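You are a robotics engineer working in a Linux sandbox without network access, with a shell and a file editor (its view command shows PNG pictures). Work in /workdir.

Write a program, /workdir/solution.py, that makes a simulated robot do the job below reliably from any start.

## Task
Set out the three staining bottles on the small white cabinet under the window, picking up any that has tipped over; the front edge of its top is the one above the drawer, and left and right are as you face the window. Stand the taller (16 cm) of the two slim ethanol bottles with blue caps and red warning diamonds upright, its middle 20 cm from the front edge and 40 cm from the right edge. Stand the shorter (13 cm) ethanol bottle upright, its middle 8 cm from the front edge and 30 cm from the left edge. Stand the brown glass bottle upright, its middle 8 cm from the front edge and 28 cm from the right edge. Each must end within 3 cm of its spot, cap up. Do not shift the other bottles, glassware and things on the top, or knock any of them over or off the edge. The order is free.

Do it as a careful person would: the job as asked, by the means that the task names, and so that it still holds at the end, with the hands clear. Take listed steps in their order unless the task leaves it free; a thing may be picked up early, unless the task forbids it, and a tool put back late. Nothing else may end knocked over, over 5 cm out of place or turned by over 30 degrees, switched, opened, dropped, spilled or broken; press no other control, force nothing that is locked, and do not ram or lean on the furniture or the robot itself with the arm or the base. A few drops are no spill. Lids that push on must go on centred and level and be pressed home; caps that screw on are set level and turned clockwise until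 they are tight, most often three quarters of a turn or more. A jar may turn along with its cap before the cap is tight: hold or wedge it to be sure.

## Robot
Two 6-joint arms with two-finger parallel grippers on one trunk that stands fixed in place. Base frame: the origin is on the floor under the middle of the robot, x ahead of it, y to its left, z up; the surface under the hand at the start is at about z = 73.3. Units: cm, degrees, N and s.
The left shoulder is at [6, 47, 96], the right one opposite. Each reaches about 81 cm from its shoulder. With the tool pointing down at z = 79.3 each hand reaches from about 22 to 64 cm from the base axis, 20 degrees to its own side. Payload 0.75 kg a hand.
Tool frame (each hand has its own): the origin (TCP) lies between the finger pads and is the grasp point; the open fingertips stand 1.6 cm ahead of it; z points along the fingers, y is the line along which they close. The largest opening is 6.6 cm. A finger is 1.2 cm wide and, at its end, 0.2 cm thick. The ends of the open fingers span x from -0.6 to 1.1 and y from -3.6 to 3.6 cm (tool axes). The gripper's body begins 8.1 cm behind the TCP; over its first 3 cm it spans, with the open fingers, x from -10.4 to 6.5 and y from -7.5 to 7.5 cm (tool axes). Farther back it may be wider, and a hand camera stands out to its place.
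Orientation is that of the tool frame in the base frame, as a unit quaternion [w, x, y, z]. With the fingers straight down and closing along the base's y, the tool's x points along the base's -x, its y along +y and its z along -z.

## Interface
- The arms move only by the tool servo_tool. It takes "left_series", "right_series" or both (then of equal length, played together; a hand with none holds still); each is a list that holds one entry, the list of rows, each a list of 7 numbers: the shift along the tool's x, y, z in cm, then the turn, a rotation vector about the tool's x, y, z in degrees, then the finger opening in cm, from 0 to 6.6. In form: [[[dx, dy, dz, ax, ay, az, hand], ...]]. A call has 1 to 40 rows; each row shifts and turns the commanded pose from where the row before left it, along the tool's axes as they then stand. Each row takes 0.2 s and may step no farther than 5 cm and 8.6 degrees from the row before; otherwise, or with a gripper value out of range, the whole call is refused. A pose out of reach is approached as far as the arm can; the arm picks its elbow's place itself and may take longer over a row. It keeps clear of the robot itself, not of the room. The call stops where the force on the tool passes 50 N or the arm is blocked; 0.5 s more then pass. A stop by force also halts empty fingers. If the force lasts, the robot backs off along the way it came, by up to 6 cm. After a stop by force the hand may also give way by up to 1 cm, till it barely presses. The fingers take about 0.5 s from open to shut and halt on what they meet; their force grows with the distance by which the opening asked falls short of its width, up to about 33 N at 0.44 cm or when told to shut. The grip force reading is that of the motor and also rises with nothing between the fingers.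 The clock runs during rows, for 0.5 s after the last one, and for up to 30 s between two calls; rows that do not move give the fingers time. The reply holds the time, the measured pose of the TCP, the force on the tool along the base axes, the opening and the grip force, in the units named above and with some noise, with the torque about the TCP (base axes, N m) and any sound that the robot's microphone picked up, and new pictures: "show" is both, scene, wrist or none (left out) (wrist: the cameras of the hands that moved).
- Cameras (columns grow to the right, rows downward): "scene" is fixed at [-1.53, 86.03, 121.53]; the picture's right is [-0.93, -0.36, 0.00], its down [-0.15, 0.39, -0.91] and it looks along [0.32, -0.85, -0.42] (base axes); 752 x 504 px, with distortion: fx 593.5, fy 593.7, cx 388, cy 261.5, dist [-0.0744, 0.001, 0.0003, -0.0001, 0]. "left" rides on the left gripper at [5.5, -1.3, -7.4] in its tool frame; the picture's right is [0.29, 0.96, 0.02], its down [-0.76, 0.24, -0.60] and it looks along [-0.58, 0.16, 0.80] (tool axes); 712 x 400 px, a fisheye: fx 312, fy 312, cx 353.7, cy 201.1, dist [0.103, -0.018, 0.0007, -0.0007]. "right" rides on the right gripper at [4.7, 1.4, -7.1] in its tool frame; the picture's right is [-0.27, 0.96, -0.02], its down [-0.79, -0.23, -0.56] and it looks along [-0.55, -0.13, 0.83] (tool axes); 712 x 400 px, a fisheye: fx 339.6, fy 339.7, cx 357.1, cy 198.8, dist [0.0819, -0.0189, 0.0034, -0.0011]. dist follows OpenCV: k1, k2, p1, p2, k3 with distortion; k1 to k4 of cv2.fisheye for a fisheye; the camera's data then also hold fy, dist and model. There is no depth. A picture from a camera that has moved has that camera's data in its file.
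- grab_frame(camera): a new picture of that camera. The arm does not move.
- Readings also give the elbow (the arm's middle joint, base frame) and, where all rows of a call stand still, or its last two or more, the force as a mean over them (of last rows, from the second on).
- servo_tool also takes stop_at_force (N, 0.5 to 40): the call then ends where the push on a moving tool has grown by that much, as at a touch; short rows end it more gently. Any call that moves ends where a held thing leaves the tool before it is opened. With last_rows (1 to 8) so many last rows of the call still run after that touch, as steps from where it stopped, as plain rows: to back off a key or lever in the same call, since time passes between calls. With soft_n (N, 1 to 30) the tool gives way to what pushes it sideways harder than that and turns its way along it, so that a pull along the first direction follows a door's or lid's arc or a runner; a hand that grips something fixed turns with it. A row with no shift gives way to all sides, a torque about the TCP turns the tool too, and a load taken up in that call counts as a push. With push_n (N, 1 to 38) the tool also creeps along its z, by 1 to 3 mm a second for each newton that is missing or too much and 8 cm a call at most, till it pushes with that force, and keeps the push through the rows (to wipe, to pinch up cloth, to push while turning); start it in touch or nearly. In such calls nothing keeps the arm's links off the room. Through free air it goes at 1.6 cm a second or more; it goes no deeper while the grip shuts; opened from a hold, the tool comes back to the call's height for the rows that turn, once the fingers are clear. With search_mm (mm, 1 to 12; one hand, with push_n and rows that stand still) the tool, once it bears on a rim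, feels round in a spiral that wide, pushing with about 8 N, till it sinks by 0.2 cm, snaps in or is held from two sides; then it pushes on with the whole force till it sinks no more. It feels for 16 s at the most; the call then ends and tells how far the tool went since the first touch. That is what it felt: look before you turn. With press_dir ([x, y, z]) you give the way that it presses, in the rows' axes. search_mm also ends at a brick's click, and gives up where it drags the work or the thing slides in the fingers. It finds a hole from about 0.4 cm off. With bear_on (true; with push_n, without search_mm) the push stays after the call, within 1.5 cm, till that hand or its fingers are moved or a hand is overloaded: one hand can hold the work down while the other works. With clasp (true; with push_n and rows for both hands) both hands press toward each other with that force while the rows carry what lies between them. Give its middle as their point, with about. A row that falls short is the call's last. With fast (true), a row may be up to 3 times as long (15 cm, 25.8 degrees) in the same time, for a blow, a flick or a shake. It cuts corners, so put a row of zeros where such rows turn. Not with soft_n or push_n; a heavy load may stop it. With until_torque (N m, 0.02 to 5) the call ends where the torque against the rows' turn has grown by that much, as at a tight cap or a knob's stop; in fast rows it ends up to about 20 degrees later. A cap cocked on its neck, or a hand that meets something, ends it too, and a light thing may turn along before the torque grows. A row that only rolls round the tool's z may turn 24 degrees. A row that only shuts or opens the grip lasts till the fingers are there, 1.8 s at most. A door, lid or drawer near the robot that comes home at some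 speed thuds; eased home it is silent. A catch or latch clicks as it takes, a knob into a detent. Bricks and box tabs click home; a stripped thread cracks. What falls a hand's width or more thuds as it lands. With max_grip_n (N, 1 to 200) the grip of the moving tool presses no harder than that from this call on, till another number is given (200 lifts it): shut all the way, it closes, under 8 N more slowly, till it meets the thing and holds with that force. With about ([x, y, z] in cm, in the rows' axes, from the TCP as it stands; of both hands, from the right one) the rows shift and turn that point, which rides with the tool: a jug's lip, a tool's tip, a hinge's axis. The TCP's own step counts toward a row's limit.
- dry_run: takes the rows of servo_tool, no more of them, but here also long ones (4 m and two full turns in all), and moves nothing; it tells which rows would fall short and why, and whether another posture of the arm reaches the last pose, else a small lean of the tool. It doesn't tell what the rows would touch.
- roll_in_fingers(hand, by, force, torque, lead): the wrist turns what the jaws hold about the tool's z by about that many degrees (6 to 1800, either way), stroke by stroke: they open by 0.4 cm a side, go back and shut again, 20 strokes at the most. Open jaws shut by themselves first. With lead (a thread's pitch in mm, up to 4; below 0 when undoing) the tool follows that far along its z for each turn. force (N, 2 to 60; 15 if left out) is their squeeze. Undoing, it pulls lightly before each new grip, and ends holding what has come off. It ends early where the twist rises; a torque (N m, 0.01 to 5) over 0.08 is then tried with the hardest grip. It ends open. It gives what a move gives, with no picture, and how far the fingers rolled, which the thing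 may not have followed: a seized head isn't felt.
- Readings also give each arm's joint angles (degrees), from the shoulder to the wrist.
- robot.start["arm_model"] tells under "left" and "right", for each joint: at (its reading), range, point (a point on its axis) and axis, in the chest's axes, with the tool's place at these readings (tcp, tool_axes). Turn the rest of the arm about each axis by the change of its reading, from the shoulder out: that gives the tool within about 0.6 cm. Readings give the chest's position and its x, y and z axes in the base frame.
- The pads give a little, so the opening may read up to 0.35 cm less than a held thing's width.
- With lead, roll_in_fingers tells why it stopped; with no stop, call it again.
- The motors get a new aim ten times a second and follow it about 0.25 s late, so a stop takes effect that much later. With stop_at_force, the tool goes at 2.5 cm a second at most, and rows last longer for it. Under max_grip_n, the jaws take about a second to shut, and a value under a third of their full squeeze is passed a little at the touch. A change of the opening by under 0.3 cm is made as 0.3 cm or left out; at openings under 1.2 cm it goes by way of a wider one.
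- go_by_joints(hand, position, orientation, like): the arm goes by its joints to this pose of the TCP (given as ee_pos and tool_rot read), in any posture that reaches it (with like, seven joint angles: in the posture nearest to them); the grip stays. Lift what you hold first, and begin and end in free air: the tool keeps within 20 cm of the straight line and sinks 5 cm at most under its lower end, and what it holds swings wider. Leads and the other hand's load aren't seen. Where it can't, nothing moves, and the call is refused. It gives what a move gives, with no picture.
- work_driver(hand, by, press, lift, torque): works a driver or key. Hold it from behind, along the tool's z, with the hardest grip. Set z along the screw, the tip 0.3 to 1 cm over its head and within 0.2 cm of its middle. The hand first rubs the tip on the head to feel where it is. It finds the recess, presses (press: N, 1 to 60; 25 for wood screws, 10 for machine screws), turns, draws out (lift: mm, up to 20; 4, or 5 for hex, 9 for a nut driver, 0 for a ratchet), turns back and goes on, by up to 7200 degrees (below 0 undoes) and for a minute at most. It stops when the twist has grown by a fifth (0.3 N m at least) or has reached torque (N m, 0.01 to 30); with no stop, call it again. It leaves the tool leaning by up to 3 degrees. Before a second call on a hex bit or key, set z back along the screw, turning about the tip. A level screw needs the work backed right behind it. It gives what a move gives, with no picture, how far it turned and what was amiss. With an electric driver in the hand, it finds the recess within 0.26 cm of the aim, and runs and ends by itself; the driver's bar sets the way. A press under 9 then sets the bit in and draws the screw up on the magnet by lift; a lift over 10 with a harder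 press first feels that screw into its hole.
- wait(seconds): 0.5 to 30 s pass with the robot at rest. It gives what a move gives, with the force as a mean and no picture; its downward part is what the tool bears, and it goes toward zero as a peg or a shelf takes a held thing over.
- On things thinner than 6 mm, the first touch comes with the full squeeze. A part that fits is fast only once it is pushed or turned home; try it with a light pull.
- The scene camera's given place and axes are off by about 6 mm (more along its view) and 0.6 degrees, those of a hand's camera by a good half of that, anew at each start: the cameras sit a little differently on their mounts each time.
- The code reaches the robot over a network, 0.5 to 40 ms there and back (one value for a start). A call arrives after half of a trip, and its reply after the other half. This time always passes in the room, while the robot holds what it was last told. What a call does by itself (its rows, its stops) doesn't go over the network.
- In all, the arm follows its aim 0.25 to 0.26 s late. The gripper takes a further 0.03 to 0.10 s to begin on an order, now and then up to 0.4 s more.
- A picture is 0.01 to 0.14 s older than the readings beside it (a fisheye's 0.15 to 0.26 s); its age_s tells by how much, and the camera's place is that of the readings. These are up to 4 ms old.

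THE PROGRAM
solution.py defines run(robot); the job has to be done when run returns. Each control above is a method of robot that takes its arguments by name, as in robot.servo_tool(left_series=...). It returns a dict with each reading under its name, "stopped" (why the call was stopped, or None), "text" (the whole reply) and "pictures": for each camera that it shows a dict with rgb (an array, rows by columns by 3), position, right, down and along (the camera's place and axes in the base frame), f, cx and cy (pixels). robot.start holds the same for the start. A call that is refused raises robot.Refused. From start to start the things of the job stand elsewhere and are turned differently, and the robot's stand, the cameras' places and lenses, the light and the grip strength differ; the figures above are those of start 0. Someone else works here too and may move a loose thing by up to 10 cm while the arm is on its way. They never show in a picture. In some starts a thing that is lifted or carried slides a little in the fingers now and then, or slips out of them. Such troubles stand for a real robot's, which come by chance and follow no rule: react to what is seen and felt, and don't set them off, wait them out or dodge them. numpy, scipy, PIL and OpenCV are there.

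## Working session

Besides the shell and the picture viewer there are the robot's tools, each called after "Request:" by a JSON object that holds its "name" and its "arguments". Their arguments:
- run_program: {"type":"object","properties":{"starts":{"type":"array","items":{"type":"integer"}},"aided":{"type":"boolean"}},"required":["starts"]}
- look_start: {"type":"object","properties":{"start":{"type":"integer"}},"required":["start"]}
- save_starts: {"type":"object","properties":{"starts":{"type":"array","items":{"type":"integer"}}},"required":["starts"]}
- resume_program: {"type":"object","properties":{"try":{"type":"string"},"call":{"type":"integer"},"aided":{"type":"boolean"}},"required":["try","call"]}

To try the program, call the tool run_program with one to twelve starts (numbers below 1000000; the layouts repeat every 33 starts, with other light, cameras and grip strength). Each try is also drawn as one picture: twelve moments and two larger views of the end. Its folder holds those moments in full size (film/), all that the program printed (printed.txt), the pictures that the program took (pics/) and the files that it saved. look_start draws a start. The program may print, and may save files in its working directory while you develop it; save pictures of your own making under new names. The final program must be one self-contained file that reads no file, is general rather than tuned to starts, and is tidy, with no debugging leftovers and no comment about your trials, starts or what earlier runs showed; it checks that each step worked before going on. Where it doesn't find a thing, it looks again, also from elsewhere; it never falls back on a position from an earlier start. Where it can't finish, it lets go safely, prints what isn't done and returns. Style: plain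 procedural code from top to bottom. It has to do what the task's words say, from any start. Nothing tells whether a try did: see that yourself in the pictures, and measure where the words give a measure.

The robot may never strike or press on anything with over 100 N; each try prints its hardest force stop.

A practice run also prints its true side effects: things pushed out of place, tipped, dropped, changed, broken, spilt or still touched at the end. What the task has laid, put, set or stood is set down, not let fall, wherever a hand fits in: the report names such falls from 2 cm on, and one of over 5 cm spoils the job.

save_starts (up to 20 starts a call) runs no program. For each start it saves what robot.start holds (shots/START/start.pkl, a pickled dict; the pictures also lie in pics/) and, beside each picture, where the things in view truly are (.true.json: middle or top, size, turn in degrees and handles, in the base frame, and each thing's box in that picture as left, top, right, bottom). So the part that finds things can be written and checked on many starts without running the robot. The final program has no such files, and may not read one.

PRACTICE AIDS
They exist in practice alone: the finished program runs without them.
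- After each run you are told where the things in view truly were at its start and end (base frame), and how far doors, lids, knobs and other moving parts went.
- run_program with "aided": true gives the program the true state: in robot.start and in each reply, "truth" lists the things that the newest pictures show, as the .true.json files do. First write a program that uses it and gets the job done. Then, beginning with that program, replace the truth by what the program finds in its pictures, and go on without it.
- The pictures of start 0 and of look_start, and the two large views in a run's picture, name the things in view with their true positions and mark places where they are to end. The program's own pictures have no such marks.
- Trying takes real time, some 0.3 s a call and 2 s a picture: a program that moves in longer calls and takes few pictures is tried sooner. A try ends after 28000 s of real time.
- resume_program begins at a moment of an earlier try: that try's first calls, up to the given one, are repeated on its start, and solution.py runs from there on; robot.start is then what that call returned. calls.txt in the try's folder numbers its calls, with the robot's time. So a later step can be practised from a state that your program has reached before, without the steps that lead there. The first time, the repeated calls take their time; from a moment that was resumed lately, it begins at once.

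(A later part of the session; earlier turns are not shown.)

Request:
{"name": "run_program", "arguments": {"starts": [0,5]}}

```text
start 0: the program ran to its end; ended at 301 s after 199 calls; force stops 0; side effects: none; picture: runs/008_start0/film.png
truly, at the start (base frame, cm): ethanol bottle middle [49.9, -18.5, 75.6], turned -84.0 degrees; window cabinet top top [53.0, 6.0, 73.3], turned -84.0 degrees; ethanol bottle middle [37.7, 22.8, 79.9], turned -72.0 degrees; reagent bottle middle [60.2, -10.3, 81.1], turned 64.0 degrees; powder jar cap middle [36.1, -19.7, 74.2], turned -39.0 degrees; conical flask middle [50.4, 18.2, 82.5], turned -56.0 degrees; conical flask middle [37.1, 34.5, 80.6], turned -84.0 degrees; powder jar middle [65.8, 18.3, 81.5], turned -99.0 degrees; media bottle middle [69.9, 4.0, 82.3], turned -115.0 degrees; media bottle middle [62.9, 37.1, 84.7], turned -64.0 degrees
truly, at the end (base frame, cm): ethanol bottle middle [46.9, 5.2, 81.4], turned -70.0 degrees; window cabinet top top [53.0, 6.0, 73.3], turned -84.0 degrees; ethanol bottle middle [34.8, 14.6, 79.9], turned -99.0 degrees; reagent bottle middle [35.6, -6.5, 81.1], turned 61.0 degrees; conical flask middle [37.1, 34.5, 80.6], turned -84.0 degrees; powder jar cap middle [36.1, -19.7, 74.2], turned -39.0 degrees; conical flask middle [50.4, 18.2, 82.5], turned -56.0 degrees; media bottle middle [62.9, 37.1, 84.7], turned -64.0 degrees
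truly, parts that move: window cabinet drawer slides from 0 (shut) to 380 (open) mm: 0 at the start, 0 to 0 on the way, 0 at the end
moves ['tr', 'br', 'sl'] 350s

start 5: the program ran to its end; ended at 299 s after 195 calls; force stops 0; side effects: none; picture: runs/008_start5/film.png
truly, at the start (base frame, cm): ethanol bottle middle [41.5, -24.1, 83.2], turned -85.0 degrees; window cabinet top top [57.8, -0.2, 73.7], turned -92.0 degrees; ethanol bottle middle [45.5, 18.4, 80.0], turned -11.0 degrees; reagent bottle middle [63.9, -19.3, 81.1], turned -91.0 degrees; powder jar cap middle [38.1, -22.7, 74.6], turned -132.0 degrees; conical flask middle [52.4, 31.7, 81.0], turned -33.0 degrees; conical flask middle [60.3, 17.1, 82.9], turned -122.0 degrees; glass beaker middle [64.3, -31.6, 80.1], turned -62.0 degrees; media bottle middle [71.5, 27.9, 85.1], turned -83.0 degrees; tip box middle [35.6, 1.0, 57.2], turned -93.0 degrees
truly, at the end (base frame, cm): ethanol bottle middle [52.1, -0.3, 81.4], turned -102.0 degrees; window cabinet top top [57.8, -0.2, 73.7], turned -92.0 degrees; ethanol bottle middle [40.3, 11.0, 80.0], turned -29.0 degrees; reagent bottle middle [39.9, -11.4, 81.1], turned -97.0 degrees; powder jar cap middle [38.1, -22.7, 74.6], turned -132.0 degrees; conical flask middle [52.4, 31.7, 81.0], turned -33.0 degrees; conical flask middle [60.3, 17.1, 82.9], turned -122.0 degrees; glass beaker middle [64.3, -31.6, 80.1], turned -62.0 degrees
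truly, parts that move: window cabinet drawer slides from 0 (shut) to 380 (open) mm: 72.1 at the start, 72.1 to 72.1 on the way, 72.1 at the end
moves ['tr', 'br', 'sl'] 344s
```

```bash
cd /workdir; cut -c1-150 runs/008_start0/trace.txt | grep -v withdraw | head -90
```

```text
   2.1  l z 105.75 err [ 0.21 -0.13 -0.25] lead [ 0.1 -0.7  0.4  0.3  0.1  0.5] w 6.59 
  31.2 SURVEY top [53.25  5.98 73.14  5.69] missing set()
  31.2     tall ethanol bottle uv [20.06 16.38] foot 2.3 [ 1.    0.1   0.   15.87  4.4 ]
  31.2     brown bottle uv [31.04 23.45] foot 0.1 [ 0.    0.    1.   15.47  6.21]
  31.2     short ethanol bottle uv [11.94 58.62] foot 0.1 [ 0.    0.    1.   13.01  4.37]
  31.2 plan tall ethanol bottle right spot cost 1.1 clear 1.6 pitch 89 held 10.4 off 0.0
  50.5 move_bottle/take_hold r z 19.92 err [-0.16  0.09  0.07] lead [-0.1  0.9 -0.8 -0.4 -0.2  0.3] w 6.59 
  52.6 -> things_stayed True
  54.6 move_bottle/take_hold r z 10.75 err [-0.03  0.18 -0.1 ] lead [ 0.2  0.4 -0.2 -0.4 -0.7  0.4] w 6.59 
  55.7 CLOSE take_hold tall ethanol bottle ('end', [0.15, 0.02, 0.08], 'axis', [-0.0, 0.2, -0.1])
  58.4 move_bottle/take_hold r z 2.41 err [ 0.01  0.34 -0.07] lead [ 0.1  0.2  0.1 -0.5 -0.6  0.2] w 6.59 
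  59.7 take_hold/settle r z 2.38 err [ 0.1   0.08 -0.1 ] lead [-0.1 -2.1  0.9 -0.7 -0.7  0.4] w 6.59 
  60.8 CLOSE take_hold tall ethanol bottle ('end', [-0.59, -0.02, -0.01], 'axis', [0.0, -0.0, -0.1])
  62.1 move_bottle/take_hold r z 2.29 err [ 0.07 -0.02 -0.2 ] lead [ 0.1 -2.3  1.  -0.3 -0.5  0.2] w 6.59 
  63.0 take_hold/settle r z 2.37 err [-0.4   0.04 -0.11] lead [-0.3 -2.3  0.7 -0.2 -0.2 -0.1] w 6.59 
  64.2 take_hold/settle r z 2.69 err [0.01 0.03 0.21] lead [-0.1 -1.9 -0.1 -0.6 -0.9  0.1] w 6.59 
  65.3 take_hold/settle r z 2.54 err [0.17 0.06 0.06] lead [ 0.2 -1.4  0.4 -0.6 -0.5 -0.2] w 6.59 
  66.4 opening 4.9 w 4.89 F 0.1 z 2.48 
  68.1 opening 0.0 w 4.05 F 32.6 z 2.58 
  68.1 -> take_hold [-0.44 -0.02  0.09]
  70.7 move_bottle/carry r z 4.18 err [-0.   -0.06 -0.1 ] lead [-0.1 -2.3 -0.1 -0.5 -0.2  0.3] w 4.05 
  82.2 move_bottle/carry r z 12.53 err [0.17 0.02 0.12] lead [-0.   0.   0.6 -0.8  0.3  0.8] w 3.97 
  82.2 -> carry True
  83.2 CLOSE straighten tall ethanol bottle ('end', [-1.04, -0.43, 0.69], 'axis', [-9.7, -3.9, -0.9])
  85.5 straighten/settle r z 10.91 err [ 0.2  -0.22  0.07] lead [ 0.1 -2.1  0.4  0.1 -0.1  0.1] w 3.94 
  86.7 straighten/settle r z 11.27 err [0.1  0.11 0.42] lead [ 0.2  0.2 -0.2 -0.4  0.5  0.6] w 3.94 
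  87.8 straighten/settle r z 11.00 err [0.02 0.07 0.16] lead [ 0.2  0.5  0.6 -0.5  0.4  0.7] w 3.94 
  87.8 -> straighten True
  88.9 move_bottle/set_down r z 11.04 err [0.1  0.04 0.44] lead [ 0.2  0.7 -0.2 -0.6  0.2  0.9] w 3.94 
  89.8 move_bottle/set_down r z 10.92 err [-0.03  0.13  0.27] lead [ 0.1  0.9 -0.2 -0.8  0.2  1.2] w 3.94 
  90.8 move_bottle/set_down r z 10.91 err [0.08 0.17 0.39] lead [ 0.1  1.  -0.1 -0.9  0.3  1.6] w 3.94 
  92.2 opening 4.6 w 4.64 F 0.1 z 10.63 
  93.3 opening 6.6 w 6.59 F 0.1 z 10.44 
 131.4 SURVEY top [53.25  5.98 73.14  5.69] missing set()
 131.4     tall ethanol bottle uv [19.41 40.24] foot 0.1 [ 0.    0.    1.   16.11  4.3 ]
 131.4     brown bottle uv [31.04 23.45] foot 0.1 [ 0.    0.    1.   15.48  6.22]
 131.4     short ethanol bottle uv [11.95 58.62] foot 0.1 [ 0.    0.    0.94 13.01  4.37]
 131.4 plan brown bottle right spot cost 0.4 clear 4.4 pitch 71 held 14.4 off 0.0
 149.2 move_bottle/take_hold r z 30.54 err [-0.36  0.26 -0.01] lead [-0.   0.8 -0.5 -0.9 -0.4  0.6] w 6.59 
 151.4 -> things_stayed True
 153.4 move_bottle/take_hold r z 21.33 err [-0.11  0.16 -0.21] lead [-0.3  0.7 -0.6 -0.8  0.   0.6] w 6.59 
 154.4 CLOSE take_hold brown bottle ('end', [-0.09, -0.09, 0.39], 'axis', [-0.1, 0.4, -0.0])
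 157.2 move_bottle/take_hold r z 14.93 err [ 0.02  0.02 -0.12] lead [-0.2  0.7 -0.4 -0.9  0.1  0.9] w 6.59 
 158.2 CLOSE take_hold brown bottle ('end', [0.19, 0.06, -0.22], 'axis', [2.1, -0.5, -0.0])
 159.4 move_bottle/take_hold r z 14.83 err [-0.02  0.08 -0.  ] lead [-0.1  0.7 -0.5 -1.   0.5  0.8] w 6.59 
 160.5 opening 3.5 w 3.59 F 0.2 z 14.89 
 161.7 opening 0.0 w 3.08 F 33.2 z 14.87 
 161.7 -> take_hold [ 0.06 -0.04  0.17]
 164.8 move_bottle/carry r z 16.51 err [-0.11  0.25 -0.12] lead [-0.  -3.1  0.5 -1.1  0.   0.4] w 3.08 
 165.7 carry/settle r z 16.62 err [-0.03  0.01 -0.02] lead [-0.2 -3.   0.5 -1.5  0.4  0.6] w 3.08 
 170.0 move_bottle/carry r z 16.30 err [-0.06 -0.04 -0.07] lead [ 0.2  0.4 -0.4 -0.4  0.7  0.7] w 3.08 
 170.0 -> carry True
 171.1 CLOSE straighten brown bottle ('end', [-1.02, -0.24, -1.21], 'axis', [-14.0, 5.5, -1.8])
 173.8 straighten/settle r z 16.16 err [-0.07  0.02 -0.44] lead [-0.2 -2.8 -0.1 -0.3 -0.3  0.3] w 3.08 
 174.8 straighten/settle r z 16.67 err [-0.01  0.06  0.08] lead [-0.1 -2.6  0.4 -0.5 -0.2  0.6] w 3.08 
 174.8 -> straighten True
 176.7 move_bottle/set_down r z 16.10 err [-0.05 -0.08 -0.17] lead [-0.1  0.1  0.3 -0.6 -0.3  0.2] w 3.08 
 177.8 move_bottle/set_down r z 15.71 err [ 0.01 -0.01  0.01] lead [-0.1  0.2  0.3 -0.4 -0.2  0.1] w 3.08 
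 178.8 move_bottle/set_down r z 15.57 err [0.05 0.04 0.26] lead [-0.1  0.4  0.4 -0.2 -0.3  0.4] w 3.08 
 179.7 move_bottle/set_down r z 15.52 err [0.09 0.03 0.35] lead [-0.1  0.7  0.5  0.1 -0.6  0.5] w 3.08 
 181.3 opening 3.8 w 3.78 F 0.0 z 15.48 
 182.4 opening 6.6 w 6.56 F 0.1 z 15.43 
 218.6 SURVEY top [53.25  5.98 73.14  5.69] missing set()
 218.6     tall ethanol bottle uv [19.42 40.23] foot 0.1 [ 0.    0.    1.   16.1   4.32]
 218.6     brown bottle uv [ 6.97 29.66] foot 0.1 [ 0.    0.    1.06 15.42  6.28]
 218.6     short ethanol bottle uv [11.94 58.62] foot 0.0 [ 0.    0.    1.   13.05  4.37]
 218.6 plan short ethanol bottle left spot cost 0.3 clear 3.1 pitch 0 held 8.2 off 0.0
 234.3 move_bottle/take_hold l z 26.08 err [-0.09 -0.08  0.15] lead [-0.3  0.9 -0.5  0.2 -0.3  0.4] w 6.59 
 236.4 -> things_stayed True
 238.5 move_bottle/take_hold l z 16.94 err [0.1  0.02 0.02] lead [ 0.   0.6 -0.2  0.3 -0.6 -0.2] w 6.59 
 239.5 CLOSE take_hold short ethanol bottle ('end', [-0.04, -0.0, 0.15], 'axis', [0.2, -0.2, -0.0])
 242.2 move_bottle/take_hold l z 8.71 err [-0.01 -0.15  0.13] lead [ 0.1  0.8  0.4  0.2 -0.4  0.1] w 6.59 
 243.2 CLOSE take_hold short ethanol bottle ('end', [0.04, -0.05, -0.01], 'axis', [0.5, -0.4, -0.0])
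 244.4 move_bottle/take_hold l z 8.50 err [-0.13 -0.16 -0.07] lead [ 0.3  0.7  0.4  0.2  0.2 -0.1] w 6.59 
 245.3 take_hold/settle l z 8.46 err [-0.14  0.11 -0.11] lead [ 0.1 -0.2  0.4  0.7 -0.  -0.4] w 6.59 
 246.5 take_hold/settle l z 8.50 err [ 0.03  0.11 -0.07] lead [-0.1 -1.  -0.4  0.3 -0.4 -0.4] w 6.59 
 247.7 opening 4.9 w 4.89 F 0.1 z 8.50 
 249.3 opening 0.0 w 4.13 F 32.6 z 8.54 
 249.3 -> take_hold [-0.05  0.    0.14]
 251.0 move_bottle/carry l z 10.19 err [-0.17 -0.05 -0.18] lead [ 0.  -1.3 -0.5  0.2  0.1 -0.2] w 4.13 
 251.9 carry/settle l z 10.45 err [ 0.07 -0.2   0.09] lead [ 0.2 -1.4 -0.2  0.6 -0.3 -0.3] w 4.13 
 252.9 carry/settle l z 10.47 err [0.07 0.01 0.1 ] lead [ 0.2 -1.2  0.4  0.4  0.1 -0.3] w 4.13 
 256.0 move_bottle/carry l z 10.31 err [-0.03 -0.01  0.11] lead [-0.2  0.7 -0.5  0.1  0.2  0.1] w 4.13 
 256.0 -> carry True
 257.0 CLOSE straighten short ethanol bottle ('end', [-0.03, 0.21, -0.44], 'axis', [0.1, 2.0, -0.0])
 258.4 straighten/settle l z 9.80 err [ 0.07  0.06 -0.02] lead [-0.3  0.5 -0.3  0.2 -0.2 -0.2] w 4.13 
 258.4 -> straighten True
 259.5 move_bottle/set_down l z 9.53 err [-0.03 -0.04  0.13] lead [-0.2  0.6  0.5  0.2 -0.5 -0.1] w 4.13 
 260.4 move_bottle/set_down l z 9.10 err [ 0.01 -0.02 -0.03] lead [-0.2  0.6  0.6  0.3 -0.5 -0.2] w 4.13 
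 261.3 move_bottle/set_down l z 8.75 err [-0.01 -0.02  0.05] lead [-0.1  0.6  0.6  0.1 -0.6  0.2] w 4.13 
```

View /workdir/runs/008_start0/film.png

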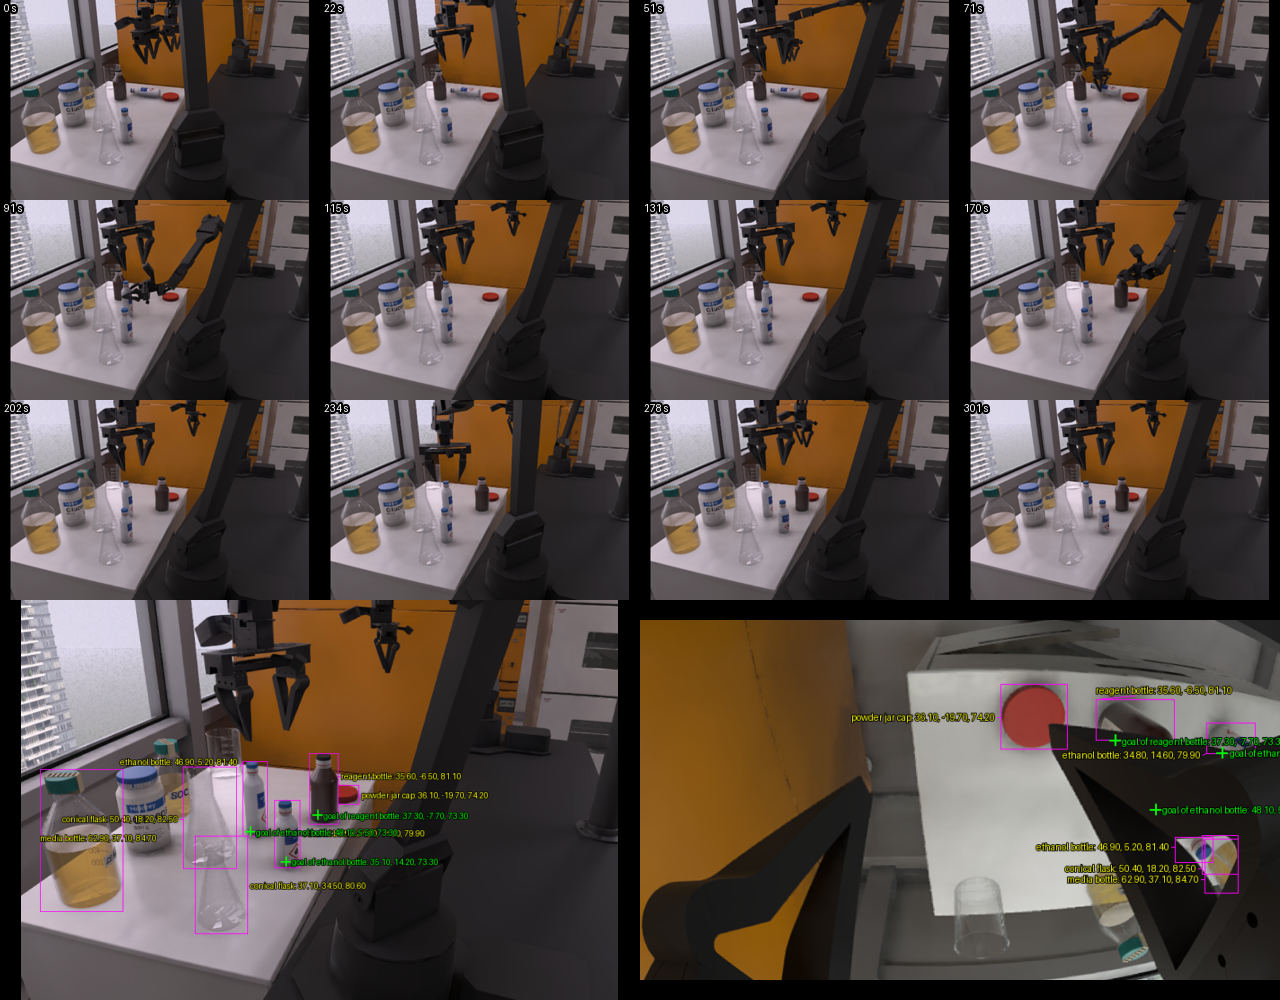

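```bash
cd /workdir && ls && ls dev src runs && wc -l src/*.py && cat dev/build.sh && cat dev/wrap.py
```

```text
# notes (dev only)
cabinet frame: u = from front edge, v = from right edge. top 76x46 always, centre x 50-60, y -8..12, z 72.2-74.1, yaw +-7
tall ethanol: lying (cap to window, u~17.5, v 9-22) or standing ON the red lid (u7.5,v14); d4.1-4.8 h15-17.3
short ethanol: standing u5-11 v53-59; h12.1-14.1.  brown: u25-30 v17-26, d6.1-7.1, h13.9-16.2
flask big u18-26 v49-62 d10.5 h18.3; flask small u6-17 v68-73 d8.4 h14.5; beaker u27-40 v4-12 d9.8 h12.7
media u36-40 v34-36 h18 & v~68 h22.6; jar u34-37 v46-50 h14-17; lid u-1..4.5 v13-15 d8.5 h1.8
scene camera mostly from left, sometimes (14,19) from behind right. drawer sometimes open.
all 33 layouts count as shown (save_starts) -> no "new" layouts remain; final tally on unused start numbers, say so
dev
pics
runs
shots
solution.py
src
start0
view
dev:
build.sh
cam.py
carve.py
common.py
errfit.py
fing.py
fric.py
kin.py
probe.py
prof.py
reg.py
rep.py
show.py
sol.py
stats.py
t_cal.py
t_cal2.py
t_cal3.py
t_close.py
t_col.py
t_crop.py
t_dip.py
t_plan.py
t_plot.py
t_size.py
t_th.py
wrap.py

runs:
004_start0
004_start33
005_start1
005_start16
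005_start2
006_start0
006_start16
006_start5
006_start7
007_start1
007_start10
007_start13
007_start14
007_start19
007_start22
007_start3
007_start4
007_start5
007_start6
008_start0
008_start5

src:
p1.py
p2.py
p3.py
p4.py
p5.py
  228 src/p1.py
  215 src/p2.py
  224 src/p3.py
  188 src/p4.py
  242 src/p5.py
 1097 total
#!/bin/bash
cd /workdir; cat src/p[0-9].py > dev/sol.py
if [ "$1" = dev ]; then cat dev/sol.py dev/wrap.py > solution.py; elif [ "$1" = final ]; then cp dev/sol.py solution.py; fi


# ---- development logging
import pickle, time, traceback
np.set_printoptions(precision=2, suppress=True, linewidth=200)
_log = {"views": [], "calls": [], "moves": [], "surveys": [], "close": []}
_txt = []
_stack = []
def _say(world, *a): _txt.append("%6.1f " % world["reply"]["clock"] + " ".join(map(str, a)))
def _wrap(name, after):
    f = globals()[name]
    def g(world, *a, **k):
        _stack.append(name); _log["world"] = world
        try: r = f(world, *a, **k)
        finally: _stack.pop()
        after(world, r, *a, **k); return r
    globals()[name] = g
def _a_view(w, r, cam): _log["views"].append({"tag": _stack[-1], "cam": cam, "reply": {**w["reply"], "pictures": {cam: {k: v for k, v in r["picture"].items() if k != "rgb"}}}, "png": cv2.imencode(".png", r["picture"]["rgb"])[1], "fit": w["fit"].copy(), "survey": len(_log["surveys"])})
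def _a_follow(w, r, hand, path, pace, load=0):
    q = np.reshape(path, (-1, 6))[-1]; p = tool_pose(w, hand)[0]; tag = "/".join(_stack[-2:])
    _log["calls"].append({"tag": tag, "hand": hand, "aim": q, "true": true_joints(w, hand), "read": read_joints(w, hand), "cmd": w["command"][hand], "load": load, "reply": w["reply"]})
    if "look_from" not in tag or not r: _say(w, tag, hand[0], "z %.2f" % (p[2] - top_height(w)), "err", p - forward(hand, q)[0], "lead", (w["command"][hand] - read_joints(w, hand)).round(1), "w", w["reply"][hand + "_width"], w["reply"]["stopped"] or "")
def _a_open(w, r, hand, o): _say(w, "opening %.1f" % o, "w", w["reply"][hand + "_width"], "F", w["reply"][hand + "_finger_force"], "z %.2f" % (tool_pose(w, hand)[0][2] - top_height(w)), w["reply"]["stopped"] or "")
def _a_survey(w, r):
    _log["surveys"].append({"things": dict(w["things"]), "fit": w["fit"].copy()})
    _say(w, "SURVEY top", w["fit"][:4], "missing", set(KINDS) - set(w["things"]))
    for n in SPOTS:
        if n in w["things"]: t = w["things"][n]; _say(w, "   ", n, "uv", edge_distances(w["fit"], along_axis(t, .5)), "foot %.1f" % (along_axis(t, 0)[2] - top_height(w)), t[3:])
def _a_plan(w, r, *a): _say(w, "plan", *a, "cost %.1f clear %.1f" % (r["cost"], r["clearance"]), "pitch %d" % np.degrees(np.arccos(-forward(r["hand"], r["legs"][LOWER, -1])[1][2, 2])), "held %.1f" % r["held at"], "off %.1f" % r["offset"])
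def _a_move(w, r, m): _log["moves"].append({k: v for k, v in m.items() if k != "field"})
def _a_close(w, r, hand, name, t, *a):
    _log["close"].append({"view": len(_log["views"]) - 1, "name": name, "before": t, "after": r, "tag": _stack[-1], "args": a})
    _say(w, "CLOSE", _stack[-1], name, "none" if r is None else ("end", (r[:3] - t[:3]).round(2).tolist(), "axis", np.degrees(axis_of(r) - axis_of(t)).round(1).tolist()))
for _n, _f in (("take_view", _a_view), ("follow", _a_follow), ("set_opening", _a_open), ("survey", _a_survey), ("plan_move", _a_plan), ("move_bottle", _a_move), ("look_closely", _a_close)): _wrap(_n, _f)
for _n in ("things_stayed", "take_hold", "carry", "straighten"): _wrap(_n, lambda w, r, *a, _n=_n: _say(w, "->", _n, r))
for _n in ("look_from", "settle", "withdraw", "set_down"): _wrap(_n, lambda *a: None)
_run = run
def run(robot):
    t = time.time()
    try: _run(robot)
    except Exception: print(traceback.format_exc()[-600:])
    w = _log.pop("world"); _log["white"] = w.get("white")
    print("moves", [m["name"][0] + m["hand"][0] + ("" if m["aim"] == "spot" else m["aim"]) for m in _log["moves"]], "%.0fs" % (time.time() - t))
    open("trace.txt", "w").write("\n".join(_txt) + "\n"); pickle.dump(_log, open("log.pkl", "wb"))
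```

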